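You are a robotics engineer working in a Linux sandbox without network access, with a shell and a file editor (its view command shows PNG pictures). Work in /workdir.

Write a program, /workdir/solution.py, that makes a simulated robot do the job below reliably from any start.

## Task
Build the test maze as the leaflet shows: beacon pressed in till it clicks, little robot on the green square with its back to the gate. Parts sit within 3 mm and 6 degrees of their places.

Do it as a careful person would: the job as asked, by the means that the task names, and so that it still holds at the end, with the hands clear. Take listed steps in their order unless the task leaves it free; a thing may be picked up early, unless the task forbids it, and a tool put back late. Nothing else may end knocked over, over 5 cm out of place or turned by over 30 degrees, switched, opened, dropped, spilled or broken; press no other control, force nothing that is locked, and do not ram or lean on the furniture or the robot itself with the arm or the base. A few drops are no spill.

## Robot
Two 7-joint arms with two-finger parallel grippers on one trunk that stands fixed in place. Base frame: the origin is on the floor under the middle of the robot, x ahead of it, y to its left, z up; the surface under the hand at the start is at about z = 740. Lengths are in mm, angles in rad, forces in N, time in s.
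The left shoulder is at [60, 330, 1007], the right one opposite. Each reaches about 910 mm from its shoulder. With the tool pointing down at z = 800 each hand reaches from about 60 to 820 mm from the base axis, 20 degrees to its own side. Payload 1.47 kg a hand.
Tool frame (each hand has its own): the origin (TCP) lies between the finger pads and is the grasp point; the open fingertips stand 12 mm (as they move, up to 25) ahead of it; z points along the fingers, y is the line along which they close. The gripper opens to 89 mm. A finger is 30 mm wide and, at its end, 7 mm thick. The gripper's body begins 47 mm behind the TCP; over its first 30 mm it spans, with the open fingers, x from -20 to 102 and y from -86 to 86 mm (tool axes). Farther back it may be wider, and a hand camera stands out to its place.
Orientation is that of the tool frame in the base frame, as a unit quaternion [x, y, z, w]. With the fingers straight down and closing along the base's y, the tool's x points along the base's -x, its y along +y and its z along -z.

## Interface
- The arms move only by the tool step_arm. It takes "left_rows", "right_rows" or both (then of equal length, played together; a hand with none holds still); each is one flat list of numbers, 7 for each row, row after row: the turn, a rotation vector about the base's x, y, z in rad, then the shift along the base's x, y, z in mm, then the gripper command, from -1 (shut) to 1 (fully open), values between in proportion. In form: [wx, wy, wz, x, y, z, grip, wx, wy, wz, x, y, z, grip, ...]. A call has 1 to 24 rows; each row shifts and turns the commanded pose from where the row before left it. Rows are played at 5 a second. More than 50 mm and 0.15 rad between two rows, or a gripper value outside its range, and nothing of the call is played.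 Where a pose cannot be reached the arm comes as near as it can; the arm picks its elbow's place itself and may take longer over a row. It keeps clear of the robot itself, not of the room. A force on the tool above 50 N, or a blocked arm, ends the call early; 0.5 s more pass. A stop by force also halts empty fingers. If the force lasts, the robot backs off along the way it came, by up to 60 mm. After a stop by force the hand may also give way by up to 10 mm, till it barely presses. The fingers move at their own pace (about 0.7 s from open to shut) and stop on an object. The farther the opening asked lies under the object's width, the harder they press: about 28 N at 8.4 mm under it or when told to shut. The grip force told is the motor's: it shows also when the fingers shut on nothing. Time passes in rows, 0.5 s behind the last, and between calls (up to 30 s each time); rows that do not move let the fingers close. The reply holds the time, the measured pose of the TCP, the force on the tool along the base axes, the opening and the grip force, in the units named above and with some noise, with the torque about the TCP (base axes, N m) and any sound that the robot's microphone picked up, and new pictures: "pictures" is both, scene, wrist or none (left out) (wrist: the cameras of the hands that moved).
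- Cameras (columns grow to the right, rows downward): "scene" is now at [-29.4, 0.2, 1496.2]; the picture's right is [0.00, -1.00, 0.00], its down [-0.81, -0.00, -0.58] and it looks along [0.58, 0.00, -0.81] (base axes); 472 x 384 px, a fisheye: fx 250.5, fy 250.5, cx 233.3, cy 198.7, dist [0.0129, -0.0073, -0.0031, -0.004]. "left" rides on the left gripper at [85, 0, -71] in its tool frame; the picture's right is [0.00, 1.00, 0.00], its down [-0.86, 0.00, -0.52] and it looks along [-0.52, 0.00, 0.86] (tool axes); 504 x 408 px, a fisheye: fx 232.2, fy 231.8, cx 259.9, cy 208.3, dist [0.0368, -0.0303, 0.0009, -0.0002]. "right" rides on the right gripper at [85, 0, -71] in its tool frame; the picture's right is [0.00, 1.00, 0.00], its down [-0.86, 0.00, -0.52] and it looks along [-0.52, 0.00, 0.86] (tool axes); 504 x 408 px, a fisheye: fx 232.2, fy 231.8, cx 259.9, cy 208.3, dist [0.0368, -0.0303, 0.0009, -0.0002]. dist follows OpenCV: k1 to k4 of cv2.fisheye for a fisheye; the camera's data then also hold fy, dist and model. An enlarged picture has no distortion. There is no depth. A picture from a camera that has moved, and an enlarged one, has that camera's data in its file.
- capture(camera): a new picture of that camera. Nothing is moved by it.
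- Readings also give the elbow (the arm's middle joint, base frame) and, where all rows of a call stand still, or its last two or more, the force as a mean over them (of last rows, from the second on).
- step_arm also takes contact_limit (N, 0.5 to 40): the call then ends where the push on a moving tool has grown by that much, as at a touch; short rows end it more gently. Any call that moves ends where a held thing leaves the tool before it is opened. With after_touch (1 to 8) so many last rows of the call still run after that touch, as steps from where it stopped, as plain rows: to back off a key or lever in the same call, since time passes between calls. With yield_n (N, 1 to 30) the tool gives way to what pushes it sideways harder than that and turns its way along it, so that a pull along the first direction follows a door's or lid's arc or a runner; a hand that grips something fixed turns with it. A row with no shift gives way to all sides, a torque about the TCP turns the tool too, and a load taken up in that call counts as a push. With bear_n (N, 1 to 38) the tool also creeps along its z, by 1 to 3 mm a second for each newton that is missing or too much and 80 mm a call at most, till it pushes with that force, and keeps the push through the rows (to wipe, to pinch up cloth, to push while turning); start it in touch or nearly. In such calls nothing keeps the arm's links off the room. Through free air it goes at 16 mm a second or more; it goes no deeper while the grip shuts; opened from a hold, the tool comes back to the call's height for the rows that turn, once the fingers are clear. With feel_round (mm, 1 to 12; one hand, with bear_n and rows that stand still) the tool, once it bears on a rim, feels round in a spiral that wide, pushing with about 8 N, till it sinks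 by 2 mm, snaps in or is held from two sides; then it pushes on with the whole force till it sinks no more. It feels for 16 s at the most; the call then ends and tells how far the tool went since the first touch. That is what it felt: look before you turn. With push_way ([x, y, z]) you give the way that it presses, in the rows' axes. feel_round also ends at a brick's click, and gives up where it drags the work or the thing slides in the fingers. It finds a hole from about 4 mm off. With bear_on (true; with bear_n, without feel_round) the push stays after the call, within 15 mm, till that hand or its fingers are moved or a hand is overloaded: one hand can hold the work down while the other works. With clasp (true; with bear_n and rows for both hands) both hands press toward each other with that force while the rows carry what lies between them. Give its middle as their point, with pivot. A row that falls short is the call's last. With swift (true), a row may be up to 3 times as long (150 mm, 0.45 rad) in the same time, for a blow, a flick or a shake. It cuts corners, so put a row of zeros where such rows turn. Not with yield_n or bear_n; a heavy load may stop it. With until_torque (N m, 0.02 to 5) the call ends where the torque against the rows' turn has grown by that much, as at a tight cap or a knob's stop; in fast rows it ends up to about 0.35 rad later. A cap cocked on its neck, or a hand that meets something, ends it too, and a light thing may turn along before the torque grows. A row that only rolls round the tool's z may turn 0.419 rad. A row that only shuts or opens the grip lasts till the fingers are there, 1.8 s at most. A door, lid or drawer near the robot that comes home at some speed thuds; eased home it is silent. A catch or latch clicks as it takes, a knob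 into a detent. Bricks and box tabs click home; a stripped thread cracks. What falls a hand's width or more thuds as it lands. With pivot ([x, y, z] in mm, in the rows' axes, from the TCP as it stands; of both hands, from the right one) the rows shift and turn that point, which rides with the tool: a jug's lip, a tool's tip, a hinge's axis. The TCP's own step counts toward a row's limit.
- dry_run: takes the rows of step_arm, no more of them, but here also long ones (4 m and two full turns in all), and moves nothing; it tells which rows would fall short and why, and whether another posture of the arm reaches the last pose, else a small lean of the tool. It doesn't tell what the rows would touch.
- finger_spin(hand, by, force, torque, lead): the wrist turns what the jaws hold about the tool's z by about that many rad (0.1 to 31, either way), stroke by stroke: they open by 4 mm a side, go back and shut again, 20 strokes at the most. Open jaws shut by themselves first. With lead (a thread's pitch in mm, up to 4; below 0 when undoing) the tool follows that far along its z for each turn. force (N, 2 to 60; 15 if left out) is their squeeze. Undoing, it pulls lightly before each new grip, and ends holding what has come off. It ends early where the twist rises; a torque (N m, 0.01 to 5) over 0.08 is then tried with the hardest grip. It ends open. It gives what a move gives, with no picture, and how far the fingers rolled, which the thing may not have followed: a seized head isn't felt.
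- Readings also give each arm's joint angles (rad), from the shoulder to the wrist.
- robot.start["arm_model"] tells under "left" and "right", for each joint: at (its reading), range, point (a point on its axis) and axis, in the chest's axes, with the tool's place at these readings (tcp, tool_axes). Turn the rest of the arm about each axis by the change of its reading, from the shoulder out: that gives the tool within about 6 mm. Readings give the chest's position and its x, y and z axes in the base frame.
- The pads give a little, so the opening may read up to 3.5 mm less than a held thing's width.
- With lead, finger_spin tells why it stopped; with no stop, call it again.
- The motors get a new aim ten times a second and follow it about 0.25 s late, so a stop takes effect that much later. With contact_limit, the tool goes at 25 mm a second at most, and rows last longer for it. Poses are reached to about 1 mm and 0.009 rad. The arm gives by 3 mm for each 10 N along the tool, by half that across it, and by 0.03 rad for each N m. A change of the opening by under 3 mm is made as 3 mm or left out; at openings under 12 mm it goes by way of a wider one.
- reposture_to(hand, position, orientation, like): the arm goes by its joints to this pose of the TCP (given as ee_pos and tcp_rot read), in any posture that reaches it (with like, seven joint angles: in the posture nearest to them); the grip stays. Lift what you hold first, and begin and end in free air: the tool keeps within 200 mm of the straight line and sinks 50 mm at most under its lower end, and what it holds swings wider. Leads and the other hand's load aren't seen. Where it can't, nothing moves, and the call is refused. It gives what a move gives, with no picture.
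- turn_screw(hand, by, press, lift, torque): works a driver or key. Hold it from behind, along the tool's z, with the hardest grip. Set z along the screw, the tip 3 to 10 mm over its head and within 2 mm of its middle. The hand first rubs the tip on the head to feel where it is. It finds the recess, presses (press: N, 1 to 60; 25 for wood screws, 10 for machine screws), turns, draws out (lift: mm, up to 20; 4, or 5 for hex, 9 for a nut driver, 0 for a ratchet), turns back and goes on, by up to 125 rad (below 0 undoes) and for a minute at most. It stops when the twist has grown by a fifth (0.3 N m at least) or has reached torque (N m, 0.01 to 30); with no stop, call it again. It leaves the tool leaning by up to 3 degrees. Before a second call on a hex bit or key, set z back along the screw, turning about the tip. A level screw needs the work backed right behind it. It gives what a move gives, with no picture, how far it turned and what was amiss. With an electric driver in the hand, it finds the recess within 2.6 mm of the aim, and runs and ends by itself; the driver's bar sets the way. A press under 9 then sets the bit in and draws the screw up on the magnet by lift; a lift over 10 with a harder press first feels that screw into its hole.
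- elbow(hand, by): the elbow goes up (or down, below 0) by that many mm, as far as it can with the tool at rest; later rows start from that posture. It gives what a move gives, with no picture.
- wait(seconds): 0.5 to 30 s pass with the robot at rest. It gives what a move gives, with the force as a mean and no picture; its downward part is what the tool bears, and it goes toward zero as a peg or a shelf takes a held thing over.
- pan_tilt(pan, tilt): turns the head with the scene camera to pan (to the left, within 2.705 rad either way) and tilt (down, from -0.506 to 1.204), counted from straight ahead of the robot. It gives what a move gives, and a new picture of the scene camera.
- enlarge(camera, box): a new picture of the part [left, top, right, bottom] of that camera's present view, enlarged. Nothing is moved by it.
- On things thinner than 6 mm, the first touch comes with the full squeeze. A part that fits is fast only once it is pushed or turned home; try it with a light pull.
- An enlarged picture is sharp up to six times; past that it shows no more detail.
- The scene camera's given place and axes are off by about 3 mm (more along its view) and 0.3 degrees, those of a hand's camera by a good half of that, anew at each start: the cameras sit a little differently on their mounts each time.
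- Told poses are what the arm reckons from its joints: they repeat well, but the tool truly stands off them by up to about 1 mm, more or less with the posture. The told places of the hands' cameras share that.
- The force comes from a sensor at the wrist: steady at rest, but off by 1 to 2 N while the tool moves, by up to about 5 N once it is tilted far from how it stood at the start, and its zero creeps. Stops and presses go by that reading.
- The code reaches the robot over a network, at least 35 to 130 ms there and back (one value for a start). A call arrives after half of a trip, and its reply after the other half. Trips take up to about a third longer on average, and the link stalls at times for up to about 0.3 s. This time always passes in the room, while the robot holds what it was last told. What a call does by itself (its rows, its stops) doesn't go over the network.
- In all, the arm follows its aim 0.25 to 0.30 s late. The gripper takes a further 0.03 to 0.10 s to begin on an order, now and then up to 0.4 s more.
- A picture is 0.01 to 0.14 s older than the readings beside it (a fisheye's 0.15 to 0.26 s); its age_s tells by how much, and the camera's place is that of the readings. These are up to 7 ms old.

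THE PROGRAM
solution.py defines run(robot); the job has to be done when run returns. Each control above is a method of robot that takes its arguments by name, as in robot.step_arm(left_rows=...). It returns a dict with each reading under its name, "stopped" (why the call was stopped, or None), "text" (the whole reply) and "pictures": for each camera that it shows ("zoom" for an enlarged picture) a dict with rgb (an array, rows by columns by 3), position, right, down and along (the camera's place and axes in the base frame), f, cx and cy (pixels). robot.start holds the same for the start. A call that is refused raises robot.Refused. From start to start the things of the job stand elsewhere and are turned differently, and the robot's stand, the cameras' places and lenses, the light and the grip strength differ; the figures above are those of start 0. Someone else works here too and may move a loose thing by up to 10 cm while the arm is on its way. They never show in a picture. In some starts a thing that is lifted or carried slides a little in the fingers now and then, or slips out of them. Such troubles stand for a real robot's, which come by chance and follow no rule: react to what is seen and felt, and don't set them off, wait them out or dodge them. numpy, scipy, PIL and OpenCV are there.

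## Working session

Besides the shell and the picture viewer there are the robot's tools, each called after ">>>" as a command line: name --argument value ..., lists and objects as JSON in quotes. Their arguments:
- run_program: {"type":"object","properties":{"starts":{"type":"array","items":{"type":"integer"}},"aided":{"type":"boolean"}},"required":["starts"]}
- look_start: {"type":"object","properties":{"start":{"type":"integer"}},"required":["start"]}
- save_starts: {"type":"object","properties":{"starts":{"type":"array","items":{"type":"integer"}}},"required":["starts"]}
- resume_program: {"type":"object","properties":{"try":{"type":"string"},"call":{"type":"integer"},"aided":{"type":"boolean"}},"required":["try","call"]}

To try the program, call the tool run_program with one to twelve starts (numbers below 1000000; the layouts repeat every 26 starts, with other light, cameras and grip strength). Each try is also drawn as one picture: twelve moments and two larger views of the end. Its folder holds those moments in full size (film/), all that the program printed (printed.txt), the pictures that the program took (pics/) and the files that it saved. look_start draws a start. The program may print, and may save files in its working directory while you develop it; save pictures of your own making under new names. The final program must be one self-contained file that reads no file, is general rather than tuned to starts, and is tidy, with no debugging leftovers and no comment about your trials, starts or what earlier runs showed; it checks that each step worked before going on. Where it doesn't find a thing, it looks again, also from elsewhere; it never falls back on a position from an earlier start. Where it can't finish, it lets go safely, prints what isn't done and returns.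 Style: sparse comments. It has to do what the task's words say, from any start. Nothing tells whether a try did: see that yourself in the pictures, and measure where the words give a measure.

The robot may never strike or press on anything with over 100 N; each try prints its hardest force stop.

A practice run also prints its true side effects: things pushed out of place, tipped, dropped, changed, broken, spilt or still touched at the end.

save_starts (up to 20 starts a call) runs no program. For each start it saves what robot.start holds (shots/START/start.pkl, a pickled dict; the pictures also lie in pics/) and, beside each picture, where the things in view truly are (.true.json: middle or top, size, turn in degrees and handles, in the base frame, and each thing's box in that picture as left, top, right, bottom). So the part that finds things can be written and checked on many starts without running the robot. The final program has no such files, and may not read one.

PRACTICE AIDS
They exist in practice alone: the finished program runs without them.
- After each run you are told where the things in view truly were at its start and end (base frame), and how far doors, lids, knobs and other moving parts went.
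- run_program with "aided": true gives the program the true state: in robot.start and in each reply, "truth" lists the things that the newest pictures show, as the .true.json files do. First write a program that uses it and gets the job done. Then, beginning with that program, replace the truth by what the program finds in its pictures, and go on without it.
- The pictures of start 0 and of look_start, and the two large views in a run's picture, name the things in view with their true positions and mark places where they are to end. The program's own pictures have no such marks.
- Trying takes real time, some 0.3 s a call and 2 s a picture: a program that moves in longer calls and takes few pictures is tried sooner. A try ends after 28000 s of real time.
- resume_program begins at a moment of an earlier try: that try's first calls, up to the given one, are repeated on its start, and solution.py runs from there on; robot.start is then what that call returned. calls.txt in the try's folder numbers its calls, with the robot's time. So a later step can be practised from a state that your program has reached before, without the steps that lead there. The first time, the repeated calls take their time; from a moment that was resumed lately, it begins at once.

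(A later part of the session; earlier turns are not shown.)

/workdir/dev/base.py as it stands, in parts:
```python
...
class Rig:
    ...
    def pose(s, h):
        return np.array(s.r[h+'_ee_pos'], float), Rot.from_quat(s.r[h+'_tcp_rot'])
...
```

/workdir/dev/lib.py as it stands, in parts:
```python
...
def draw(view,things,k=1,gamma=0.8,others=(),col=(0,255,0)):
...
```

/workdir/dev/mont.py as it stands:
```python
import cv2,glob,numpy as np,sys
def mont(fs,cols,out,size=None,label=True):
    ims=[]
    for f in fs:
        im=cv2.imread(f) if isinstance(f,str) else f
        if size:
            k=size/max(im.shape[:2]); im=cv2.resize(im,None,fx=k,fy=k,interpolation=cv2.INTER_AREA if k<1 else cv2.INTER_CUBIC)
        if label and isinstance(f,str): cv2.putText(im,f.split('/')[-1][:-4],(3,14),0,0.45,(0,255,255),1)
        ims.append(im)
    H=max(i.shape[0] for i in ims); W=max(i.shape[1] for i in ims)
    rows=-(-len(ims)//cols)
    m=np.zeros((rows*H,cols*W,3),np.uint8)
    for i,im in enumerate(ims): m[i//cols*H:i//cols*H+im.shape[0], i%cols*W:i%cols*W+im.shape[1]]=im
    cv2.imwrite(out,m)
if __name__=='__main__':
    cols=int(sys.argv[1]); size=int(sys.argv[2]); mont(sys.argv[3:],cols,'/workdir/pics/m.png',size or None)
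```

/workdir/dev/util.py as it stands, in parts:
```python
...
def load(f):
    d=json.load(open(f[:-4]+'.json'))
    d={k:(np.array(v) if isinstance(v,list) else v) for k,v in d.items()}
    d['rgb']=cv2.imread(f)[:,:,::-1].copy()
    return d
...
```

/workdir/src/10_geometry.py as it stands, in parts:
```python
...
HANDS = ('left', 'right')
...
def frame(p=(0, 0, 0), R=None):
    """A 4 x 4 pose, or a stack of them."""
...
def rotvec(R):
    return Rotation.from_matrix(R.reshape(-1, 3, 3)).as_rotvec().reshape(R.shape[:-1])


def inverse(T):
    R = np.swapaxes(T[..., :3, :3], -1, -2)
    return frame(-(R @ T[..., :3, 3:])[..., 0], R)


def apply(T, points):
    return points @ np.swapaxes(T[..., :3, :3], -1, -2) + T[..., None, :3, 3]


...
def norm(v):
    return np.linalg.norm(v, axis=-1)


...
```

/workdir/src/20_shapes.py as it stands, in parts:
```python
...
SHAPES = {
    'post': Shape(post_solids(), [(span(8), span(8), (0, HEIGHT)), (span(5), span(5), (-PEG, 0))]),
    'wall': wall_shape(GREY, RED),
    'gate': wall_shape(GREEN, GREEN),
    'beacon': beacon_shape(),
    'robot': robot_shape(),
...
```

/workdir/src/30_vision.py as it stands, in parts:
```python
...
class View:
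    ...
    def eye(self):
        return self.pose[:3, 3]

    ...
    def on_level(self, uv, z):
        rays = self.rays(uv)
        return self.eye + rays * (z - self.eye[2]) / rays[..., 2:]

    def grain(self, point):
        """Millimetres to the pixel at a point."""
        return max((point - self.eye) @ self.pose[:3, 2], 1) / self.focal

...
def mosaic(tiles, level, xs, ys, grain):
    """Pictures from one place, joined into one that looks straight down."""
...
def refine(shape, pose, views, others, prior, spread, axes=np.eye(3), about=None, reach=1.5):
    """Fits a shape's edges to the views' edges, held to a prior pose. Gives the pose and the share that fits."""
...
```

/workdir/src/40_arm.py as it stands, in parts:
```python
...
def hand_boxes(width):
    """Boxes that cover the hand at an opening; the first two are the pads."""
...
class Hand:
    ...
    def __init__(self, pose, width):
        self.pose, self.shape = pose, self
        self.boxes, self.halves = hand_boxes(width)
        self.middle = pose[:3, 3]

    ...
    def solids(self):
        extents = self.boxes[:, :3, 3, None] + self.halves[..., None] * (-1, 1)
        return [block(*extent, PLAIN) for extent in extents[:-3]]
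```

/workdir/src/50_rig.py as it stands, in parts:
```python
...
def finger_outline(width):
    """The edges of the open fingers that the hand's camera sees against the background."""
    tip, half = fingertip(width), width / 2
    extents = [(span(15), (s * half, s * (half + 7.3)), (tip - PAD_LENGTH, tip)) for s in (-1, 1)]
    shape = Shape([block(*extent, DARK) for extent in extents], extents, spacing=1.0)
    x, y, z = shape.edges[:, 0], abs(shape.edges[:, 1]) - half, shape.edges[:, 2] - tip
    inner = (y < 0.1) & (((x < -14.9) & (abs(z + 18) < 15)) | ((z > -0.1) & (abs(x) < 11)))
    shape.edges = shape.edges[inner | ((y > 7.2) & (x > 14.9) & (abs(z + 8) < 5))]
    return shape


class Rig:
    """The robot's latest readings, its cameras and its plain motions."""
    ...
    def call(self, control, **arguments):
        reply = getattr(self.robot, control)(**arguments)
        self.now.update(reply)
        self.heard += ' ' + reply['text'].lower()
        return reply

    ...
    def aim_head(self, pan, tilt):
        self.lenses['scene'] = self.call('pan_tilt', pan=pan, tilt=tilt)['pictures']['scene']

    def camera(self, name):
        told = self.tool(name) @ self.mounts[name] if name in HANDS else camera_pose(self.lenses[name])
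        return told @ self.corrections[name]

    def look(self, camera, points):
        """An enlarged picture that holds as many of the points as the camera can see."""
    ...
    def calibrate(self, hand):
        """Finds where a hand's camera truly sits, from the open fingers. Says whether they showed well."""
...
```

>>> run_program --starts '[27,28,29,30,31,32,33,34,35,36,37,38]'

```text
start 27: the program ran to its end; ended at 39 s after 46 calls; force stops 0; side effects: none; picture: runs/011_start27/film.png
truly, at the start (base frame, mm): maze post middle [748.0, 246.0, 763.0], turned 142.0 degrees; maze post middle [675.0, 217.0, 763.0], turned 169.0 degrees; maze post middle [642.0, 451.0, 763.0], turned 90.0 degrees; maze post middle [447.0, 315.0, 763.0], turned -40.0 degrees; maze post middle [555.0, 427.0, 763.0], turned 101.0 degrees; maze post middle [600.0, 421.0, 763.0], turned 86.0 degrees; maze wall middle [418.0, 63.0, 758.0], turned -100.0 degrees; maze wall middle [367.0, -252.0, 758.0], turned -115.0 degrees; maze wall middle [552.0, -223.0, 758.0], turned 159.0 degrees; maze wall middle [721.0, -432.0, 758.0], turned 73.0 degrees; maze wall middle [895.0, -265.0, 758.0], turned -113.0 degrees; maze wall middle [748.0, -223.0, 762.0], turned 74.0 degrees; green gate middle [534.0, -372.0, 745.0], turned -175.0 degrees; little robot middle [401.0, 368.0, 766.0], turned -82.0 degrees; beacon middle [557.0, 203.0, 752.0], turned 88.0 degrees; post holder middle [600.0, 300.0, 748.0], turned -90.0 degrees
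truly, at the end (base frame, mm): maze post middle [748.0, 246.0, 763.0], turned 142.0 degrees; maze post middle [675.0, 217.0, 763.0], turned 169.0 degrees; maze post middle [642.0, 451.0, 763.0], turned 90.0 degrees; maze post middle [447.0, 315.0, 763.0], turned -40.0 degrees; maze post middle [555.0, 427.0, 763.0], turned 101.0 degrees; maze post middle [600.0, 421.0, 763.0], turned 86.0 degrees; maze wall middle [418.0, 63.0, 758.0], turned -100.0 degrees; maze wall middle [367.0, -252.0, 758.0], turned -115.0 degrees; maze wall middle [552.0, -223.0, 758.0], turned 159.0 degrees; maze wall middle [721.0, -432.0, 758.0], turned 73.0 degrees; maze wall middle [895.0, -265.0, 758.0], turned -113.0 degrees; maze wall middle [748.0, -223.0, 762.0], turned 74.0 degrees; green gate middle [534.0, -372.0, 745.0], turned -175.0 degrees; little robot middle [401.0, 368.0, 766.0], turned -82.0 degrees; beacon middle [557.0, 203.0, 752.0], turned 88.0 degrees
left (100, 440, 22) 0.06424992973390077
True [ 2.9  -3.01 -1.12]
right (100, 440, 22) 0.063507018362841
True [ 0.02  0.23 -1.72]
real 40 cpu 2 calls 47 clock 39

start 28: the program ran to its end; ended at 42 s after 46 calls; force stops 0; side effects: none; picture: runs/011_start28/film.png
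truly, at the start (base frame, mm): maze post middle [547.0, 422.0, 763.0], turned 140.0 degrees; maze post middle [655.0, 450.0, 763.0], turned -129.0 degrees; maze post middle [589.0, 395.0, 763.0], turned 64.0 degrees; maze post middle [396.0, 38.0, 763.0], turned -135.0 degrees; maze post middle [608.0, 214.0, 763.0], turned -92.0 degrees; maze post middle [502.0, 425.0, 763.0], turned 134.0 degrees; maze wall middle [439.0, -296.0, 745.0], turned -62.0 degrees; maze wall middle [536.0, -439.0, 758.0], turned -132.0 degrees; maze wall middle [868.0, -225.0, 758.0], turned 136.0 degrees; maze wall middle [368.0, -129.0, 758.0], turned 113.0 degrees; maze wall middle [488.0, -227.0, 758.0], turned 1.0 degrees; maze wall middle [632.0, -384.0, 758.0], turned 170.0 degrees; green gate middle [711.0, -221.0, 758.0], turned -8.0 degrees; little robot middle [338.0, 115.0, 766.0], turned 171.0 degrees; beacon middle [762.0, 351.0, 752.0], turned 24.0 degrees; wall holder middle [615.0, -300.0, 747.0], turned -90.0 degrees
truly, at the end (base frame, mm): maze post middle [547.0, 422.0, 763.0], turned 140.0 degrees; maze post middle [655.0, 450.0, 763.0], turned -129.0 degrees; maze post middle [589.0, 395.0, 763.0], turned 64.0 degrees; maze post middle [396.0, 38.0, 763.0], turned -135.0 degrees; maze post middle [608.0, 214.0, 763.0], turned -92.0 degrees; maze post middle [502.0, 425.0, 763.0], turned 134.0 degrees; maze wall middle [439.0, -296.0, 745.0], turned -62.0 degrees; maze wall middle [536.0, -439.0, 758.0], turned -132.0 degrees; maze wall middle [868.0, -225.0, 758.0], turned 136.0 degrees; maze wall middle [368.0, -129.0, 758.0], turned 113.0 degrees; maze wall middle [488.0, -227.0, 758.0], turned 1.0 degrees; maze wall middle [632.0, -384.0, 758.0], turned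 170.0 degrees; green gate middle [711.0, -221.0, 758.0], turned -8.0 degrees; little robot middle [338.0, 115.0, 766.0], turned 171.0 degrees; beacon middle [762.0, 351.0, 752.0], turned 24.0 degrees
left (100, 440, 22) 0.06383131384329879
True [2.46 2.14 0.3 ]
right (100, 440, 22) 0.06442820423873583
True [ 0.3  -1.85  0.39]
real 41 cpu 2 calls 47 clock 42

start 29: the program ran to its end; ended at 41 s after 46 calls; force stops 0; side effects: none; picture: runs/011_start29/film.png
truly, at the start (base frame, mm): maze post middle [585.0, 247.0, 763.0], turned -76.0 degrees; maze post middle [691.0, 444.0, 763.0], turned -9.0 degrees; maze post middle [545.0, 497.0, 763.0], turned 54.0 degrees; maze post middle [623.0, 264.0, 763.0], turned 31.0 degrees; maze post middle [738.0, 437.0, 763.0], turned -45.0 degrees; maze post middle [469.0, 328.0, 763.0], turned 43.0 degrees; maze wall middle [416.0, -232.0, 758.0], turned -91.0 degrees; maze wall middle [519.0, -380.0, 758.0], turned 51.0 degrees; maze wall middle [637.0, -313.0, 763.0], turned -138.0 degrees; maze wall middle [584.0, -154.0, 758.0], turned 4.0 degrees; maze wall middle [893.0, -223.0, 758.0], turned -63.0 degrees; maze wall middle [817.0, -212.0, 764.0], turned 5.0 degrees; green gate middle [413.0, -53.0, 758.0], turned -124.0 degrees; little robot middle [422.0, 149.0, 766.0], turned 167.0 degrees; beacon middle [500.0, 109.0, 752.0], turned 73.0 degrees; post holder middle [650.0, 350.0, 748.0], turned -90.0 degrees
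truly, at the end (base frame, mm): maze post middle [585.0, 247.0, 763.0], turned -76.0 degrees; maze post middle [691.0, 444.0, 763.0], turned -9.0 degrees; maze post middle [545.0, 497.0, 763.0], turned 54.0 degrees; maze post middle [623.0, 264.0, 763.0], turned 31.0 degrees; maze post middle [469.0, 328.0, 763.0], turned 43.0 degrees; maze wall middle [416.0, -232.0, 758.0], turned -91.0 degrees; maze wall middle [519.0, -380.0, 758.0], turned 51.0 degrees; maze wall middle [637.0, -313.0, 763.0], turned -138.0 degrees; maze wall middle [584.0, -154.0, 758.0], turned 4.0 degrees; maze wall middle [893.0, -223.0, 758.0], turned -63.0 degrees; maze wall middle [817.0, -212.0, 764.0], turned 5.0 degrees; green gate middle [413.0, -53.0, 758.0], turned -124.0 degrees; little robot middle [422.0, 149.0, 766.0], turned 167.0 degrees; beacon middle [500.0, 109.0, 752.0], turned 73.0 degrees
left (100, 440, 30) 0.10325995840434478
True [-1.87 -0.19  2.58]
right (100, 440, 30) 0.3915595319479122
True [1.14 0.77 1.38]
real 53 cpu 2 calls 47 clock 41

start 30: the program ran to its end; ended at 38 s after 46 calls; force stops 0; side effects: none; picture: runs/011_start30/film.png
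truly, at the start (base frame, mm): maze post middle [452.0, 195.0, 763.0], turned 55.0 degrees; maze post middle [581.0, 174.0, 748.0], turned -129.0 degrees; maze post middle [698.0, 172.0, 763.0], turned 147.0 degrees; maze post middle [778.0, 123.0, 763.0], turned -138.0 degrees; maze post middle [788.0, -30.0, 763.0], turned 47.0 degrees; maze post middle [316.0, 286.0, 763.0], turned -76.0 degrees; maze wall middle [445.0, -269.0, 758.0], turned 60.0 degrees; maze wall middle [722.0, -271.0, 758.0], turned -166.0 degrees; maze wall middle [442.0, -84.0, 758.0], turned -45.0 degrees; maze wall middle [550.0, -449.0, 758.0], turned -136.0 degrees; maze wall middle [611.0, -459.0, 758.0], turned 84.0 degrees; maze wall middle [540.0, -283.0, 763.0], turned -56.0 degrees; green gate middle [366.0, -343.0, 758.0], turned 143.0 degrees; little robot middle [658.0, 444.0, 766.0], turned 144.0 degrees; wall holder middle [615.0, -350.0, 747.0], turned -90.0 degrees; post holder middle [600.0, 250.0, 748.0], turned -90.0 degrees
truly, at the end (base frame, mm): maze post middle [452.0, 195.0, 763.0], turned 55.0 degrees; maze post middle [581.0, 174.0, 748.0], turned -129.0 degrees; maze post middle [698.0, 172.0, 763.0], turned 147.0 degrees; maze post middle [778.0, 123.0, 763.0], turned -138.0 degrees; maze post middle [788.0, -30.0, 763.0], turned 47.0 degrees; maze post middle [316.0, 286.0, 763.0], turned -76.0 degrees; maze wall middle [445.0, -269.0, 758.0], turned 60.0 degrees; maze wall middle [722.0, -271.0, 758.0], turned -166.0 degrees; maze wall middle [442.0, -84.0, 758.0], turned -45.0 degrees; maze wall middle [550.0, -449.0, 758.0], turned -136.0 degrees; maze wall middle [611.0, -459.0, 758.0], turned 84.0 degrees; maze wall middle [540.0, -283.0, 763.0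], turned -56.0 degrees; green gate middle [366.0, -343.0, 758.0], turned 143.0 degrees; little robot middle [658.0, 444.0, 766.0], turned 144.0 degrees
left (100, 440, 22) 0.06158493813641071
True [0.08 1.47 1.26]
right (100, 440, 22) 0.07016612080320712
True [-1.1   0.36  2.44]
real 51 cpu 2 calls 47 clock 38

start 31: the program ran to its end; ended at 38 s after 46 calls; force stops 0; side effects: none; picture: runs/011_start31/film.png
truly, at the start (base frame, mm): maze post middle [696.0, 392.0, 763.0], turned 35.0 degrees; maze post middle [460.0, 404.0, 763.0], turned -139.0 degrees; maze post middle [765.0, 255.0, 763.0], turned 154.0 degrees; maze post middle [397.0, 54.0, 763.0], turned 81.0 degrees; maze post middle [771.0, 152.0, 763.0], turned 75.0 degrees; maze post middle [776.0, -65.0, 763.0], turned 81.0 degrees; maze wall middle [386.0, -121.0, 758.0], turned 13.0 degrees; maze wall middle [520.0, -251.0, 765.0], turned 80.0 degrees; maze wall middle [447.0, -299.0, 762.0], turned -35.0 degrees; maze wall middle [793.0, -310.0, 745.0], turned 63.0 degrees; maze wall middle [678.0, -214.0, 758.0], turned -168.0 degrees; maze wall middle [529.0, -410.0, 758.0], turned -117.0 degrees; green gate middle [611.0, -366.0, 763.0], turned 78.0 degrees; little robot middle [567.0, 479.0, 766.0], turned 18.0 degrees; beacon middle [420.0, 149.0, 752.0], turned 71.0 degrees; wall holder middle [615.0, -300.0, 747.0], turned -90.0 degrees
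truly, at the end (base frame, mm): maze post middle [460.0, 404.0, 763.0], turned -139.0 degrees; maze post middle [765.0, 255.0, 763.0], turned 154.0 degrees; maze post middle [397.0, 54.0, 763.0], turned 81.0 degrees; maze post middle [771.0, 152.0, 763.0], turned 75.0 degrees; maze post middle [776.0, -65.0, 763.0], turned 81.0 degrees; maze wall middle [386.0, -121.0, 758.0], turned 13.0 degrees; maze wall middle [520.0, -251.0, 765.0], turned 80.0 degrees; maze wall middle [447.0, -299.0, 762.0], turned -35.0 degrees; maze wall middle [793.0, -310.0, 745.0], turned 63.0 degrees; maze wall middle [678.0, -214.0, 758.0], turned -168.0 degrees; maze wall middle [529.0, -410.0, 758.0], turned -117.0 degrees; green gate middle [611.0, -366.0, 763.0], turned 78.0 degrees; little robot middle [567.0, 479.0, 766.0], turned 18.0 degrees; beacon middle [420.0, 149.0, 752.0], turned 71.0 degrees
left (100, 440, 15) 0.1988874946910251
True [-1.9  -1.38  2.17]
right (100, 440, 15) 0.1643238315550796
True [ 1.26  1.51 -0.4 ]
real 49 cpu 2 calls 47 clock 38

start 32: the program ran to its end; ended at 38 s after 46 calls; force stops 0; side effects: none; picture: runs/011_start32/film.png
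truly, at the start (base frame, mm): maze post middle [477.0, 379.0, 763.0], turned -88.0 degrees; maze post middle [561.0, 311.0, 748.0], turned -16.0 degrees; maze post middle [729.0, 345.0, 763.0], turned -134.0 degrees; maze post middle [569.0, 530.0, 763.0], turned 99.0 degrees; maze post middle [717.0, 298.0, 763.0], turned 80.0 degrees; maze post middle [527.0, 502.0, 763.0], turned 78.0 degrees; maze wall middle [537.0, -134.0, 758.0], turned 1.0 degrees; maze wall middle [724.0, -320.0, 758.0], turned -17.0 degrees; maze wall middle [611.0, -316.0, 758.0], turned -31.0 degrees; maze wall middle [358.0, 29.0, 758.0], turned -20.0 degrees; maze wall middle [853.0, -232.0, 758.0], turned 85.0 degrees; maze wall middle [797.0, -265.0, 758.0], turned -114.0 degrees; green gate middle [416.0, -160.0, 758.0], turned 0.0 degrees; little robot middle [700.0, 568.0, 766.0], turned -45.0 degrees; beacon middle [397.0, 303.0, 752.0], turned -28.0 degrees; wall holder middle [615.0, -200.0, 747.0], turned -90.0 degrees
truly, at the end (base frame, mm): maze post middle [477.0, 379.0, 763.0], turned -88.0 degrees; maze post middle [561.0, 311.0, 748.0], turned -16.0 degrees; maze post middle [729.0, 345.0, 763.0], turned -134.0 degrees; maze post middle [569.0, 530.0, 763.0], turned 99.0 degrees; maze post middle [717.0, 298.0, 763.0], turned 80.0 degrees; maze post middle [527.0, 502.0, 763.0], turned 78.0 degrees; maze wall middle [537.0, -134.0, 758.0], turned 1.0 degrees; maze wall middle [724.0, -320.0, 758.0], turned -17.0 degrees; maze wall middle [611.0, -316.0, 758.0], turned -31.0 degrees; maze wall middle [358.0, 29.0, 758.0], turned -20.0 degrees; maze wall middle [853.0, -232.0, 758.0], turned 85.0 degrees; maze wall middle [797.0, -265.0, 758.0], turned -114.0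 degrees; green gate middle [416.0, -160.0, 758.0], turned 0.0 degrees; little robot middle [700.0, 568.0, 766.0], turned -45.0 degrees; beacon middle [397.0, 303.0, 752.0], turned -28.0 degrees
left (100, 440, 15) 0.3553908570626913
True [-0.14  0.14 -0.41]
right (100, 440, 22) 0.06242731608206754
True [2.09 3.3  2.14]
real 50 cpu 2 calls 47 clock 38

start 33: the program ran to its end; ended at 37 s after 46 calls; force stops 0; side effects: none; picture: runs/011_start33/film.png
truly, at the start (base frame, mm): maze post middle [553.0, 448.0, 763.0], turned 9.0 degrees; maze post middle [702.0, 546.0, 763.0], turned -108.0 degrees; maze post middle [701.0, 268.0, 763.0], turned -66.0 degrees; maze post middle [740.0, 467.0, 763.0], turned -23.0 degrees; maze post middle [640.0, 457.0, 763.0], turned 139.0 degrees; maze post middle [781.0, -52.0, 763.0], turned 88.0 degrees; maze wall middle [470.0, -317.0, 745.0], turned 170.0 degrees; maze wall middle [414.0, 65.0, 758.0], turned 26.0 degrees; maze wall middle [835.0, -159.0, 758.0], turned -95.0 degrees; maze wall middle [396.0, -124.0, 758.0], turned -45.0 degrees; maze wall middle [898.0, -238.0, 758.0], turned -114.0 degrees; maze wall middle [568.0, -380.0, 758.0], turned -70.0 degrees; green gate middle [616.0, -175.0, 765.0], turned -83.0 degrees; little robot middle [790.0, 406.0, 766.0], turned 173.0 degrees; beacon middle [377.0, 257.0, 752.0], turned 92.0 degrees; wall holder middle [615.0, -250.0, 747.0], turned -90.0 degrees
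truly, at the end (base frame, mm): maze post middle [553.0, 448.0, 763.0], turned 9.0 degrees; maze post middle [702.0, 546.0, 763.0], turned -108.0 degrees; maze post middle [701.0, 268.0, 763.0], turned -66.0 degrees; maze post middle [640.0, 457.0, 763.0], turned 139.0 degrees; maze wall middle [470.0, -317.0, 745.0], turned 170.0 degrees; maze wall middle [414.0, 65.0, 758.0], turned 26.0 degrees; maze wall middle [835.0, -159.0, 758.0], turned -95.0 degrees; maze wall middle [396.0, -124.0, 758.0], turned -45.0 degrees; maze wall middle [898.0, -238.0, 758.0], turned -114.0 degrees; maze wall middle [568.0, -380.0, 758.0], turned -70.0 degrees; green gate middle [616.0, -175.0, 765.0], turned -83.0 degrees; little robot middle [790.0, 406.0, 766.0], turned 173.0 degrees; beacon middle [377.0, 257.0, 752.0], turned 92.0 degrees
left (100, 440, 15) 0.10654501139353748
True [-1.74  1.53  0.35]
right (100, 440, 15) 0.3033177805101004
True [2.34 0.71 3.96]
real 47 cpu 2 calls 47 clock 37

start 34: the program ran to its end; ended at 37 s after 46 calls; force stops 0; side effects: none; picture: runs/011_start34/film.png
truly, at the start (base frame, mm): maze post middle [577.0, 467.0, 763.0], turned 73.0 degrees; maze post middle [622.0, 217.0, 763.0], turned 28.0 degrees; maze post middle [407.0, -20.0, 763.0], turned 45.0 degrees; maze post middle [428.0, 356.0, 763.0], turned -85.0 degrees; maze post middle [427.0, 175.0, 763.0], turned -16.0 degrees; maze post middle [510.0, 513.0, 763.0], turned -2.0 degrees; maze wall middle [351.0, -146.0, 758.0], turned 17.0 degrees; maze wall middle [672.0, -438.0, 758.0], turned 90.0 degrees; maze wall middle [534.0, -370.0, 745.0], turned -170.0 degrees; maze wall middle [780.0, -168.0, 758.0], turned 109.0 degrees; maze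 wall middle [811.0, -281.0, 758.0], turned -1.0 degrees; maze wall middle [527.0, -403.0, 758.0], turned 4.0 degrees; green gate middle [374.0, -352.0, 758.0], turned 143.0 degrees; little robot middle [354.0, 144.0, 766.0], turned 17.0 degrees; beacon middle [658.0, 0.0, 781.0], turned 60.0 degrees; post holder middle [600.0, 300.0, 748.0], turned -90.0 degrees
truly, at the end (base frame, mm): maze post middle [577.0, 467.0, 763.0], turned 73.0 degrees; maze post middle [622.0, 217.0, 763.0], turned 28.0 degrees; maze post middle [407.0, -20.0, 763.0], turned 45.0 degrees; maze post middle [428.0, 356.0, 763.0], turned -85.0 degrees; maze post middle [427.0, 175.0, 763.0], turned -16.0 degrees; maze post middle [510.0, 513.0, 763.0], turned -2.0 degrees; maze wall middle [351.0, -146.0, 758.0], turned 17.0 degrees; maze wall middle [672.0, -438.0, 758.0], turned 90.0 degrees; maze wall middle [534.0, -370.0, 745.0], turned -170.0 degrees; maze wall middle [780.0, -168.0, 758.0], turned 109.0 degrees; maze wall middle [811.0, -281.0, 758.0], turned -1.0 degrees; maze wall middle [527.0, -403.0, 758.0], turned 4.0 degrees; green gate middle [374.0, -352.0, 758.0], turned 143.0 degrees; little robot middle [354.0, 144.0, 766.0], turned 17.0 degrees; beacon middle [658.0, 0.0, 781.0], turned 60.0 degrees
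left (100, 440, 15) 0.16879171921723207
True [-1.59  0.2   3.93]
right (100, 440, 15) 0.1648725628225727
True [-0.95  0.47  1.74]
real 40 cpu 2 calls 47 clock 37

start 35: the program ran to its end; ended at 40 s after 46 calls; force stops 0; side effects: none; picture: runs/011_start35/film.png
truly, at the start (base frame, mm): maze post middle [376.0, 324.0, 763.0], turned 68.0 degrees; maze post middle [396.0, 21.0, 763.0], turned -17.0 degrees; maze post middle [407.0, 170.0, 763.0], turned 24.0 degrees; maze post middle [769.0, 302.0, 763.0], turned -112.0 degrees; maze post middle [471.0, 317.0, 763.0], turned 159.0 degrees; maze post middle [532.0, 347.0, 763.0], turned 18.0 degrees; maze wall middle [336.0, -390.0, 758.0], turned 155.0 degrees; maze wall middle [414.0, -199.0, 758.0], turned -79.0 degrees; maze wall middle [527.0, -429.0, 758.0], turned -137.0 degrees; maze wall middle [770.0, -254.0, 758.0], turned -173.0 degrees; maze wall middle [647.0, -457.0, 758.0], turned -17.0 degrees; maze wall middle [885.0, -303.0, 758.0], turned -112.0 degrees; green gate middle [440.0, -351.0, 758.0], turned 112.0 degrees; little robot middle [389.0, 252.0, 766.0], turned 176.0 degrees; beacon middle [578.0, 151.0, 752.0], turned -102.0 degrees; wall holder middle [615.0, -350.0, 747.0], turned -90.0 degrees
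truly, at the end (base frame, mm): maze post middle [376.0, 324.0, 763.0], turned 68.0 degrees; maze post middle [396.0, 21.0, 763.0], turned -17.0 degrees; maze post middle [407.0, 170.0, 763.0], turned 24.0 degrees; maze post middle [471.0, 317.0, 763.0], turned 159.0 degrees; maze post middle [532.0, 347.0, 763.0], turned 18.0 degrees; maze wall middle [336.0, -390.0, 758.0], turned 155.0 degrees; maze wall middle [414.0, -199.0, 758.0], turned -79.0 degrees; maze wall middle [527.0, -429.0, 758.0], turned -137.0 degrees; maze wall middle [770.0, -254.0, 758.0], turned -173.0 degrees; maze wall middle [647.0, -457.0, 758.0], turned -17.0 degrees; maze wall middle [885.0, -303.0, 758.0], turned -112.0 degrees; green gate middle [440.0, -351.0, 758.0], turned 112.0 degrees; little robot middle [389.0, 252.0, 766.0], turned 176.0 degrees; beacon middle [578.0, 151.0, 752.0], turned -102.0 degrees
left (100, 440, 22) 0.060246167966857986
True [ 0.71 -1.07  1.22]
right (100, 440, 15) 0.13162815290415342
True [ 0.32  0.03 -1.56]
real 51 cpu 2 calls 47 clock 40

start 36: the program ran to its end; ended at 38 s after 46 calls; force stops 0; side effects: none; picture: runs/011_start36/film.png
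truly, at the start (base frame, mm): maze post middle [602.0, 392.0, 763.0], turned 58.0 degrees; maze post middle [532.0, 430.0, 763.0], turned -30.0 degrees; maze post middle [736.0, 245.0, 763.0], turned 23.0 degrees; maze post middle [463.0, 442.0, 763.0], turned 0.0 degrees; maze post middle [419.0, 102.0, 763.0], turned 51.0 degrees; maze post middle [623.0, 206.0, 766.0], turned 52.0 degrees; maze wall middle [543.0, -217.0, 758.0], turned 17.0 degrees; maze wall middle [394.0, -329.0, 758.0], turned 91.0 degrees; maze wall middle [717.0, -210.0, 758.0], turned 6.0 degrees; maze wall middle [394.0, -180.0, 758.0], turned 140.0 degrees; maze wall middle [753.0, -335.0, 766.0], turned -176.0 degrees; maze wall middle [713.0, -408.0, 758.0], turned -163.0 degrees; green gate middle [400.0, -80.0, 758.0], turned -91.0 degrees; little robot middle [654.0, 491.0, 766.0], turned -14.0 degrees; wall holder middle [615.0, -300.0, 747.0], turned -90.0 degrees
truly, at the end (base frame, mm): maze post middle [602.0, 392.0, 763.0], turned 58.0 degrees; maze post middle [532.0, 430.0, 763.0], turned -30.0 degrees; maze post middle [736.0, 245.0, 763.0], turned 23.0 degrees; maze post middle [463.0, 442.0, 763.0], turned 0.0 degrees; maze post middle [419.0, 102.0, 763.0], turned 51.0 degrees; maze post middle [623.0, 206.0, 766.0], turned 52.0 degrees; maze wall middle [543.0, -217.0, 758.0], turned 17.0 degrees; maze wall middle [394.0, -329.0, 758.0], turned 91.0 degrees; maze wall middle [717.0, -210.0, 758.0], turned 6.0 degrees; maze wall middle [394.0, -180.0, 758.0], turned 140.0 degrees; maze wall middle [753.0, -335.0, 766.0], turned -176.0 degrees; maze wall middle [713.0, -408.0, 758.0], turned -163.0 degrees; green gate middle [400.0, -80.0, 758.0], turned -91.0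 degrees; little robot middle [654.0, 491.0, 766.0], turned -14.0 degrees
left (100, 440, 15) 0.15011767982339574
True [-2.13 -0.74 -0.43]
right (100, 440, 15) 0.16139553796871087
True [ 1.88  0.91 -0.32]
real 52 cpu 2 calls 47 clock 38

start 37: the program ran to its end; ended at 40 s after 46 calls; force stops 0; side effects: none; picture: runs/011_start37/film.png
truly, at the start (base frame, mm): maze post middle [569.0, 329.0, 763.0], turned 27.0 degrees; maze post middle [802.0, 150.0, 763.0], turned -149.0 degrees; maze post middle [462.0, 189.0, 763.0], turned 153.0 degrees; maze post middle [443.0, 81.0, 763.0], turned 128.0 degrees; maze post middle [795.0, 196.0, 763.0], turned 173.0 degrees; maze post middle [759.0, 115.0, 763.0], turned 65.0 degrees; maze wall middle [589.0, -325.0, 758.0], turned -23.0 degrees; maze wall middle [691.0, -315.0, 758.0], turned -139.0 degrees; maze wall middle [374.0, -202.0, 758.0], turned -99.0 degrees; maze wall middle [411.0, -451.0, 758.0], turned 6.0 degrees; maze wall middle [642.0, -531.0, 758.0], turned 120.0 degrees; maze wall middle [876.0, -440.0, 758.0], turned -118.0 degrees; green gate middle [506.0, -320.0, 745.0], turned 32.0 degrees; little robot middle [375.0, -21.0, 766.0], turned 71.0 degrees; beacon middle [439.0, 233.0, 752.0], turned -171.0 degrees; post holder middle [600.0, 200.0, 748.0], turned -90.0 degrees
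truly, at the end (base frame, mm): maze post middle [569.0, 329.0, 763.0], turned 27.0 degrees; maze post middle [802.0, 150.0, 763.0], turned -149.0 degrees; maze post middle [462.0, 189.0, 763.0], turned 153.0 degrees; maze post middle [443.0, 81.0, 763.0], turned 128.0 degrees; maze post middle [795.0, 196.0, 763.0], turned 173.0 degrees; maze post middle [759.0, 115.0, 763.0], turned 65.0 degrees; maze wall middle [589.0, -325.0, 758.0], turned -23.0 degrees; maze wall middle [691.0, -315.0, 758.0], turned -139.0 degrees; maze wall middle [374.0, -202.0, 758.0], turned -99.0 degrees; maze wall middle [411.0, -451.0, 758.0], turned 6.0 degrees; maze wall middle [642.0, -531.0, 758.0], turned 120.0 degrees; maze wall middle [876.0, -440.0, 758.0], turned -118.0 degrees; green gate middle [506.0, -320.0, 745.0], turned 32.0 degrees; little robot middle [375.0, -21.0, 766.0], turned 71.0 degrees; beacon middle [439.0, 233.0, 752.0], turned -171.0 degrees
left (100, 440, 22) 0.06453990405954599
True [-0.93  0.63  3.86]
right (100, 440, 15) 0.08782992234778422
True [ 2.15  2.68 -1.88]
real 41 cpu 2 calls 47 clock 40

start 38: the program ran to its end; ended at 43 s after 46 calls; force stops 0; side effects: none; picture: runs/011_start38/film.png
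truly, at the start (base frame, mm): maze post middle [778.0, 445.0, 763.0], turned 125.0 degrees; maze post middle [533.0, 557.0, 763.0], turned 26.0 degrees; maze post middle [550.0, 448.0, 763.0], turned -61.0 degrees; maze post middle [335.0, 367.0, 763.0], turned 141.0 degrees; maze post middle [345.0, 85.0, 763.0], turned 29.0 degrees; maze post middle [435.0, -25.0, 763.0], turned 92.0 degrees; maze wall middle [484.0, -157.0, 758.0], turned 157.0 degrees; maze wall middle [443.0, -253.0, 762.0], turned 22.0 degrees; maze wall middle [593.0, -183.0, 745.0], turned 174.0 degrees; maze wall middle [469.0, -319.0, 758.0], turned 179.0 degrees; maze wall middle [696.0, -161.0, 758.0], turned 35.0 degrees; maze wall middle [631.0, -347.0, 758.0], turned 73.0 degrees; green gate middle [338.0, -28.0, 758.0], turned -153.0 degrees; little robot middle [326.0, 179.0, 766.0], turned -53.0 degrees; beacon middle [644.0, 275.0, 752.0], turned 61.0 degrees; post holder middle [600.0, 350.0, 748.0], turned -90.0 degrees
truly, at the end (base frame, mm): maze post middle [533.0, 557.0, 763.0], turned 26.0 degrees; maze post middle [550.0, 448.0, 763.0], turned -61.0 degrees; maze post middle [335.0, 367.0, 763.0], turned 141.0 degrees; maze post middle [345.0, 85.0, 763.0], turned 29.0 degrees; maze post middle [435.0, -25.0, 763.0], turned 92.0 degrees; maze wall middle [484.0, -157.0, 758.0], turned 157.0 degrees; maze wall middle [443.0, -253.0, 762.0], turned 22.0 degrees; maze wall middle [593.0, -183.0, 745.0], turned 174.0 degrees; maze wall middle [469.0, -319.0, 758.0], turned 179.0 degrees; maze wall middle [696.0, -161.0, 758.0], turned 35.0 degrees; maze wall middle [631.0, -347.0, 758.0], turned 73.0 degrees; green gate middle [338.0, -28.0, 758.0], turned -153.0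 degrees; little robot middle [326.0, 179.0, 766.0], turned -53.0 degrees; beacon middle [644.0, 275.0, 752.0], turned 61.0 degrees
left (100, 440, 15) 0.12264567839405227
True [-1.92  0.14  0.71]
right (100, 440, 15) 0.3227650859466575
True [-0.87  0.25 -0.11]
real 53 cpu 2 calls 47 clock 43
```

```bash
cd /workdir && cat >> dev/lib.py <<'E'
class Replay:
    """Plays a logged run back; raises StopIteration-like error at divergence."""
    class Refused(Exception): pass
    class Diverged(BaseException): pass
    def __init__(s,d,strict=True):
        s.d=d; s.log=pickle.load(open(d+'/log.pkl','rb')); s.i=0; s.strict=strict
        s.num=[]; n=0
        for l in s.log:
            s.num.append(n); n+=1
        s.start=s.reply(0)
    def reply(s,i):
        r=s.log[i][2]
        if isinstance(r,str): raise s.Refused(r)
        r=dict(r); r['pictures']={c:dict(p,rgb=cv2.imread(f'{s.d}/pics/{s.num[i]:03d}_{c}.png')[:,:,::-1].copy()) for c,p in r['pictures'].items()}
        return r
    def __getattr__(s,name):
        def f(**kw):
            s.i+=1
            if s.i>=len(s.log) or s.log[s.i][0]!=name: raise s.Diverged(f'call {s.i}: {name}')
            return s.reply(s.i)
        return f
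def truth_of(layout):
    out={}
    for f in glob.glob(f'/workdir/shots/{layout}/pics/*.true.json'):
        d=json.load(open(f)); d=d if isinstance(d,list) else d.get('things',d)
        for t in d: out[(t['name'],tuple(t['centre']))]=t
    return list(out.values())
E
cat > /tmp/a.py <<'E'
exec(open('/workdir/dev/lib.py').read())
sh=SHAPES['board']
allv={}
for d in ['runs/010_start0']+sorted(glob.glob('runs/011_*')):
    R=Replay(d); rig=Rig(R); out={'scene':[],'left':[],'right':[]}
    while R.i+1<len(R.log):
        name,kw,_=R.log[R.i+1]
        if name=='enlarge':
            cam=kw['camera']
            if cam in HANDS and not out[cam] and np.allclose(rig.corrections[cam],np.eye(4)): rig.calibrate(cam); continue
            out[cam].append(rig.look(cam,np.zeros((1,3))))
        elif name=='pan_tilt': rig.aim_head(0,0)
        else: rig.call(name,**kw)
    s=int(d.split('start')[1])%26
    ph=[t for t in truth_of(s) if 'holder' in t['name']][0]; c=ph['centre']
    B=frame((c[0]+15,c[1]-300,755) if ph['name']=='post holder' else (c[0],c[1]+300,755))
    line=f'{s:2d} {B[:2,3]}'
    for h in HANDS:
        for vs in (out[h][:6],out[h][6:7],out[h][7:8]):
            if not vs: continue
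            b=B
            for reach in (4,2): b,share=refine(sh,b,vs,[],B,(9,9,9,2,2,2),reach=reach)
            p=vs[0].on_level(vs[0].size/2,755) if len(vs)==1 else B[:3,3]
            e=apply(b@inverse(B),p[None])[0]-p
            line+=' |%5.1f%5.1f%5.1f %.2f'%(*e,np.degrees(norm(rotvec(b[:3,:3]))))
            allv.setdefault(len(vs),[]).append(e)
    print(line)
for k,v in allv.items(): print(k,np.mean(v,0),np.std(v,0))
E
python3 /tmp/a.py
```

```text
[ WARN:0@0.915] global loadsave.cpp:275 findDecoder imread_('runs/010_start0/pics/015_zoom.png'): can't open/read file: check file path/integrity
Traceback (most recent call last):
  File "/tmp/a.py", line 10, in <module>
    if cam in HANDS and not out[cam] and np.allclose(rig.corrections[cam],np.eye(4)): rig.calibrate(cam); continue
                                                                                      ~~~~~~~~~~~~~^^^^^
  File "<string>", line 863, in calibrate
  File "<string>", line 849, in look
  File "<string>", line 814, in call
  File "<string>", line 45, in f
  File "<string>", line 39, in reply
TypeError: 'NoneType' object is not subscriptable
```

```bash
cd /workdir && ls runs/010_start0/pics/*.png | xargs -n1 basename | tr '\n' ' '; cut -c1-110 runs/010_start0/calls.txt | sed -n '1,18p'
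```

```text
000_left.png 000_right.png 000_scene.png 003_scene.png 004_zoom.png 005_zoom.png 006_zoom.png 007_zoom.png 008_zoom.png 009_zoom.png 010_zoom.png 011_zoom.png 012_zoom.png 016_zoom.png 017_zoom.png 018_zoom.png 019_zoom.png 020_zoom.png 021_zoom.png 022_zoom.png 023_zoom.png 026_zoom.png 030_zoom.png 035_zoom.png 036_zoom.png 037_zoom.png 038_zoom.png 039_zoom.png 040_zoom.png 041_zoom.png 042_zoom.png 046_zoom.png 049_zoom.png 1 1.8 s reposture_to
2 4.3 s reposture_to
3 5.5 s pan_tilt
4 5.6 s enlarge
5 5.7 s enlarge
6 5.8 s enlarge
7 5.9 s enlarge
8 6.0 s enlarge
9 6.1 s enlarge
10 6.2 s enlarge
11 6.3 s enlarge
12 6.9 s enlarge
13 10.2 s reposture_to
14 11.3 s wait
15 11.4 s enlarge
16 11.5 s enlarge
17 11.7 s enlarge
18 11.8 s enlarge
```

```bash
cd /workdir && python3 - <<'E'
s=open('dev/lib.py').read()
s=s.replace("""        s.num=[]; n=0
        for l in s.log:
            s.num.append(n); n+=1
""","""        nums=sorted({int(os.path.basename(f).split('_')[0]) for f in glob.glob(d+'/pics/*.png')})
        s.num=dict(zip([i for i,l in enumerate(s.log) if isinstance(l[2],dict) and l[2]['pictures']],nums))
""")
open('dev/lib.py','w').write(s)
E
python3 /tmp/a.py
```

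```text
 0 [615.   0.] |  0.0  0.0  0.0 0.00 |  0.0  0.0  0.0 0.00 |  0.0  0.0  0.0 0.00 |  0.0  0.0  0.0 0.00 |  0.0  0.0  0.0 0.00 |  0.0  0.0  0.0 0.00
 1 [615.   0.] |  0.0  0.0  0.0 0.00 |  0.0  0.0  0.0 0.00 |  0.0  0.0  0.0 0.00 |  0.0  0.0  0.0 0.00 |  0.0  0.0  0.0 0.00 |  0.0  0.0  0.0 0.00
 2 [615.   0.] |  0.0  0.0  0.0 0.00 |  0.0  0.0  0.0 0.00 |  0.0  0.0  0.0 0.00 |  0.0  0.0  0.0 0.00 |  0.0  0.0  0.0 0.00 |  0.0  0.0  0.0 0.00
 3 [665.  50.] |  0.0  0.0  0.0 0.00 |  0.0  0.0  0.0 0.00 |  0.0  0.0  0.0 0.00 |  0.0  0.0  0.0 0.00 |  0.0  0.0  0.0 0.00 |  0.0  0.0  0.0 0.00
 4 [615. -50.] |  0.0  0.0  0.0 0.00 |  0.0  0.0  0.0 0.00 |  0.0  0.0  0.0 0.00 |  0.0  0.0  0.0 0.00 |  0.0  0.0  0.0 0.00 |  0.0  0.0  0.0 0.00
 5 [615.   0.] |  0.0  0.0  0.0 0.00 |  0.0  0.0  0.0 0.00 |  0.0  0.0  0.0 0.00 |  0.0  0.0  0.0 0.00 |  0.0  0.0  0.0 0.00 |  0.0  0.0  0.0 0.00
 6 [615. 100.] |  0.0  0.0  0.0 0.00 |  0.0  0.0  0.0 0.00 |  0.0  0.0  0.0 0.00 |  0.0  0.0  0.0 0.00 |  0.0  0.0  0.0 0.00 |  0.0  0.0  0.0 0.00
 7 [615.  50.] |  0.0  0.0  0.0 0.00 |  0.0  0.0  0.0 0.00 |  0.0  0.0  0.0 0.00 |  0.0  0.0  0.0 0.00 |  0.0  0.0  0.0 0.00 |  0.0  0.0  0.0 0.00
 8 [615.   0.] |  0.0  0.0  0.0 0.00 |  0.0  0.0  0.0 0.00 |  0.0  0.0  0.0 0.00 |  0.0  0.0  0.0 0.00 |  0.0  0.0  0.0 0.00 |  0.0  0.0  0.0 0.00
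 9 [615. -50.] |  0.0  0.0  0.0 0.00 |  0.0  0.0  0.0 0.00 |  0.0  0.0  0.0 0.00 |  0.0  0.0  0.0 0.00 |  0.0  0.0  0.0 0.00 |  0.0  0.0  0.0 0.00
10 [615.   0.] |  0.0  0.0  0.0 0.00 |  0.0  0.0  0.0 0.00 |  0.0  0.0  0.0 0.00 |  0.0  0.0  0.0 0.00 |  0.0  0.0  0.0 0.00 |  0.0  0.0  0.0 0.00
11 [ 615. -100.] |  0.0  0.0  0.0 0.00 |  0.0  0.0  0.0 0.00 |  0.0  0.0  0.0 0.00 |  0.0  0.0  0.0 0.00 |  0.0  0.0  0.0 0.00 |  0.0  0.0  0.0 0.00
12 [615.  50.] |  0.0  0.0  0.0 0.00 |  0.0  0.0  0.0 0.00 |  0.0  0.0  0.0 0.00 |  0.0  0.0  0.0 0.00 |  0.0  0.0  0.0 0.00 |  0.0  0.0  0.0 0.00
6 [0. 0. 0.] [0. 0. 0.]
1 [0. 0. 0.] [0. 0. 0.]
```

```bash
cd /workdir && python3 - <<'E'
s=open('src/40_arm.py').read()
s=s.replace("""    \"\"\"The hand as something that hides things.\"\"\"""","""    \"\"\"The parts of the hand that hide things from its camera.\"\"\"""")
s=s.replace("self.boxes, self.halves = hand_boxes(width)\n        self.middle","self.boxes, self.halves = (part[:11] for part in hand_boxes(width))\n        self.middle")
s=s.replace("for extent in extents[:-3]]","for extent in extents]")
open('src/40_arm.py','w').write(s)
E
python3 /tmp/a.py
```

```text
 0 [615.   0.] |  1.5  0.6 -1.2 0.18 |  1.4  1.0 -2.0 0.05 |  2.9  2.3 -2.2 0.19 |  0.2  0.3 -1.6 0.21 |  0.6  0.1 -1.8 0.06 |  0.9  1.5 -1.7 0.15
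 1 [615.   0.] |  1.7 -0.1 -0.9 0.33 |  1.4  0.2 -0.5 0.21 |  2.0 -1.1 -1.0 0.15 |  1.5 -1.1 -2.0 0.33 |  1.5 -0.6 -2.1 0.03 |  2.0 -1.1 -2.1 0.09
 2 [615.   0.] |  0.1 -0.8 -1.6 0.38 | -0.3  0.4 -2.0 0.35 | -0.8 -2.6 -2.0 0.32 |  0.8 -0.0 -1.6 0.09 |  0.9 -0.2 -1.9 0.06 |  0.9 -1.5 -1.6 0.05
 3 [665.  50.] |  2.7  0.0 -1.5 0.35 |  1.4 -0.2 -2.3 0.27 | -2.2 -0.2 -2.5 0.21 |  2.1 -0.8 -0.8 0.32 |  1.9 -0.1 -1.5 0.16 |  0.2 -0.6 -1.4 0.33
 4 [615. -50.] |  1.1 -0.2 -0.0 0.24 |  1.1 -0.1 -1.1 0.20 |  0.3 -2.1 -1.4 0.18 |  1.9 -1.1 -1.9 0.24 |  1.5 -1.1 -2.5 0.12 |  0.6 -2.3 -2.2 0.12
 5 [615.   0.] |  1.7  1.2 -2.0 0.17 |  1.4  1.1 -2.1 0.18 | -1.2  3.2 -2.3 0.19 |  1.6 -0.2 -1.0 0.17 |  1.6 -0.2 -1.7 0.08 | -0.4  0.5 -1.2 0.12
 6 [615. 100.] |  2.2  0.7 -2.0 0.19 |  1.4  0.9 -2.2 0.14 |  1.1  3.4 -2.2 0.25 |  1.6 -0.3 -1.8 0.33 |  1.1 -0.9 -1.7 0.06 | -0.2  1.0 -1.7 0.15
 7 [615.  50.] |  1.1 -1.2 -1.2 0.16 |  0.7 -0.3 -2.4 0.14 | -1.1  1.1 -2.4 0.22 | -0.5  0.7  0.5 0.29 |  0.6  0.1 -0.7 0.24 | -1.6  0.7 -0.4 0.28
 8 [615.   0.] |  2.2 -0.4 -1.4 0.16 |  1.5  0.3 -2.3 0.22 | -1.8  1.3 -2.5 0.21 |  1.0  0.6 -2.0 0.13 |  0.4  0.2 -2.5 0.12 | -1.6  0.6 -2.5 0.19
 9 [615. -50.] |  1.6  1.0 -1.6 0.17 |  1.3  0.4 -1.5 0.14 |  3.1  0.8 -1.4 0.12 |  1.4  1.0 -0.5 0.29 |  1.2 -0.2 -1.3 0.22 |  1.9  0.6 -1.2 0.29
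10 [615.   0.] |  2.3  0.4 -1.8 0.17 |  1.9  0.4 -2.0 0.13 | -1.0  1.0 -2.0 0.15 | -0.2  0.8 -0.7 0.13 |  0.1 -0.1 -2.1 0.13 | -1.3 -0.3 -1.8 0.14
11 [ 615. -100.] |  2.5 -0.0 -1.2 0.15 |  1.2  0.6 -2.2 0.11 | -1.3 -0.7 -2.2 0.18 |  3.2 -0.7 -3.2 0.28 |  1.5 -1.2 -3.6 0.20 | -0.3 -1.7 -3.4 0.27
12 [615.  50.] |  2.5  0.3 -1.3 0.23 |  1.2 -0.1 -1.0 0.23 | -0.6  0.5 -1.0 0.12 |  1.2 -1.8 -2.6 0.13 |  1.0 -1.6 -2.2 0.15 | -0.8 -0.7 -2.3 0.27
6 [ 1.5  -0.04 -1.42] [0.89 0.76 0.75]
1 [ 0.56  0.05 -1.88] [1.23 1.18 0.63]
```

```bash
cd /workdir && python3 - <<'E'
s=open('/tmp/a.py').read()
s=s.replace("allv.setdefault(len(vs),[]).append(e)","rows.append((vs[0].hand[0].pose[:3,:3],e,len(vs),h,s))").replace("allv={}","rows=[];cor=[]").replace("    print(line)\n","    cor+=[(rig.mounts[h]@rig.corrections[h]-rig.mounts[h])[:3,3] for h in HANDS]\n")
s=s[:s.index('for k,v in allv')]+"""
A=np.vstack([np.hstack([r[0],np.eye(3)[:,:2]]) for r in rows if r[2]==1]); b=np.concatenate([r[1] for r in rows if r[2]==1])
x=np.linalg.lstsq(A,b,rcond=None)[0]; print('tool bias, base xy',x,'resid',(b-A@x).reshape(-1,3).std(0),'mean cor',np.mean(cor,0))
r6=np.array([r[1]-r[0]@x[:3]-np.r_[x[3:],0] for r in rows if r[2]==6]); print(r6.mean(0),r6.std(0))
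"""
open('/tmp/b.py','w').write(s)
E
python3 /tmp/b.py
```

```text
tool bias, base xy [-0.65 -0.1   1.88  0.89 -0.  ] resid [1.11 1.16 0.63] mean cor [-0.7   0.13  0.49]
[-0.01 -0.04  0.35] [0.86 0.89 0.74]
```

```bash
cd /workdir && sed -i 's/    tip, half = fingertip(width), width \/ 2$/    tip, half = fingertip(width), width \/ 2 + 0.45/' src/50_rig.py && cat >> dev/lib.py <<'E'
def survey_views(d):
    R=Replay(d); rig=Rig(R); out={'scene':[],'left':[],'right':[]}; done=set()
    while R.i+1<len(R.log):
        name,kw,_=R.log[R.i+1]
        if name=='enlarge':
            cam=kw['camera']
            if cam in HANDS and cam not in done: rig.calibrate(cam); done.add(cam); continue
            out[cam].append(rig.look(cam,np.zeros((1,3))))
        elif name=='pan_tilt': rig.aim_head(0,0)
        else: rig.call(name,**kw)
    s=int(d.split('start')[1])%26
    ph=[t for t in truth_of(s) if 'holder' in t['name']][0]; c=ph['centre']
    B=frame((c[0]+15,c[1]-300,755) if ph['name']=='post holder' else (c[0],c[1]+300,755))
    return out,B,s
SURVEYS=['/workdir/runs/010_start0']+sorted(glob.glob('/workdir/runs/011_*'))
E
cat > /tmp/a.py <<'E'
exec(open('/workdir/dev/lib.py').read())
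out,B,s=survey_views(SURVEYS[4])
L=mosaic(out['left'][:6],750,(380,960),(-60,640),0.9); R=mosaic(out['right'][:6],750,(380,960),(-640,60),0.9)
mont([draw(L,[]),draw(R,[]),draw(out['scene'][8],[],k=1.36)],2,'/workdir/pics/a.png')
print([round(v.grain(v.on_level(v.size/2,750)),2) for c in out for v in out[c]])
E
python3 /tmp/a.py
```

```text
[np.float64(1.05), np.float64(0.84), np.float64(0.84), np.float64(1.05), np.float64(1.08), np.float64(0.85), np.float64(0.85), np.float64(1.09), np.float64(1.22), np.float64(0.87), np.float64(1.31), np.float64(1.1), np.float64(0.81), np.float64(0.7), np.float64(0.71), np.float64(0.67), np.float64(0.67), np.float64(0.77), np.float64(1.18), np.float64(1.11), np.float64(0.87), np.float64(0.7), np.float64(0.71), np.float64(0.67), np.float64(0.67)]
```

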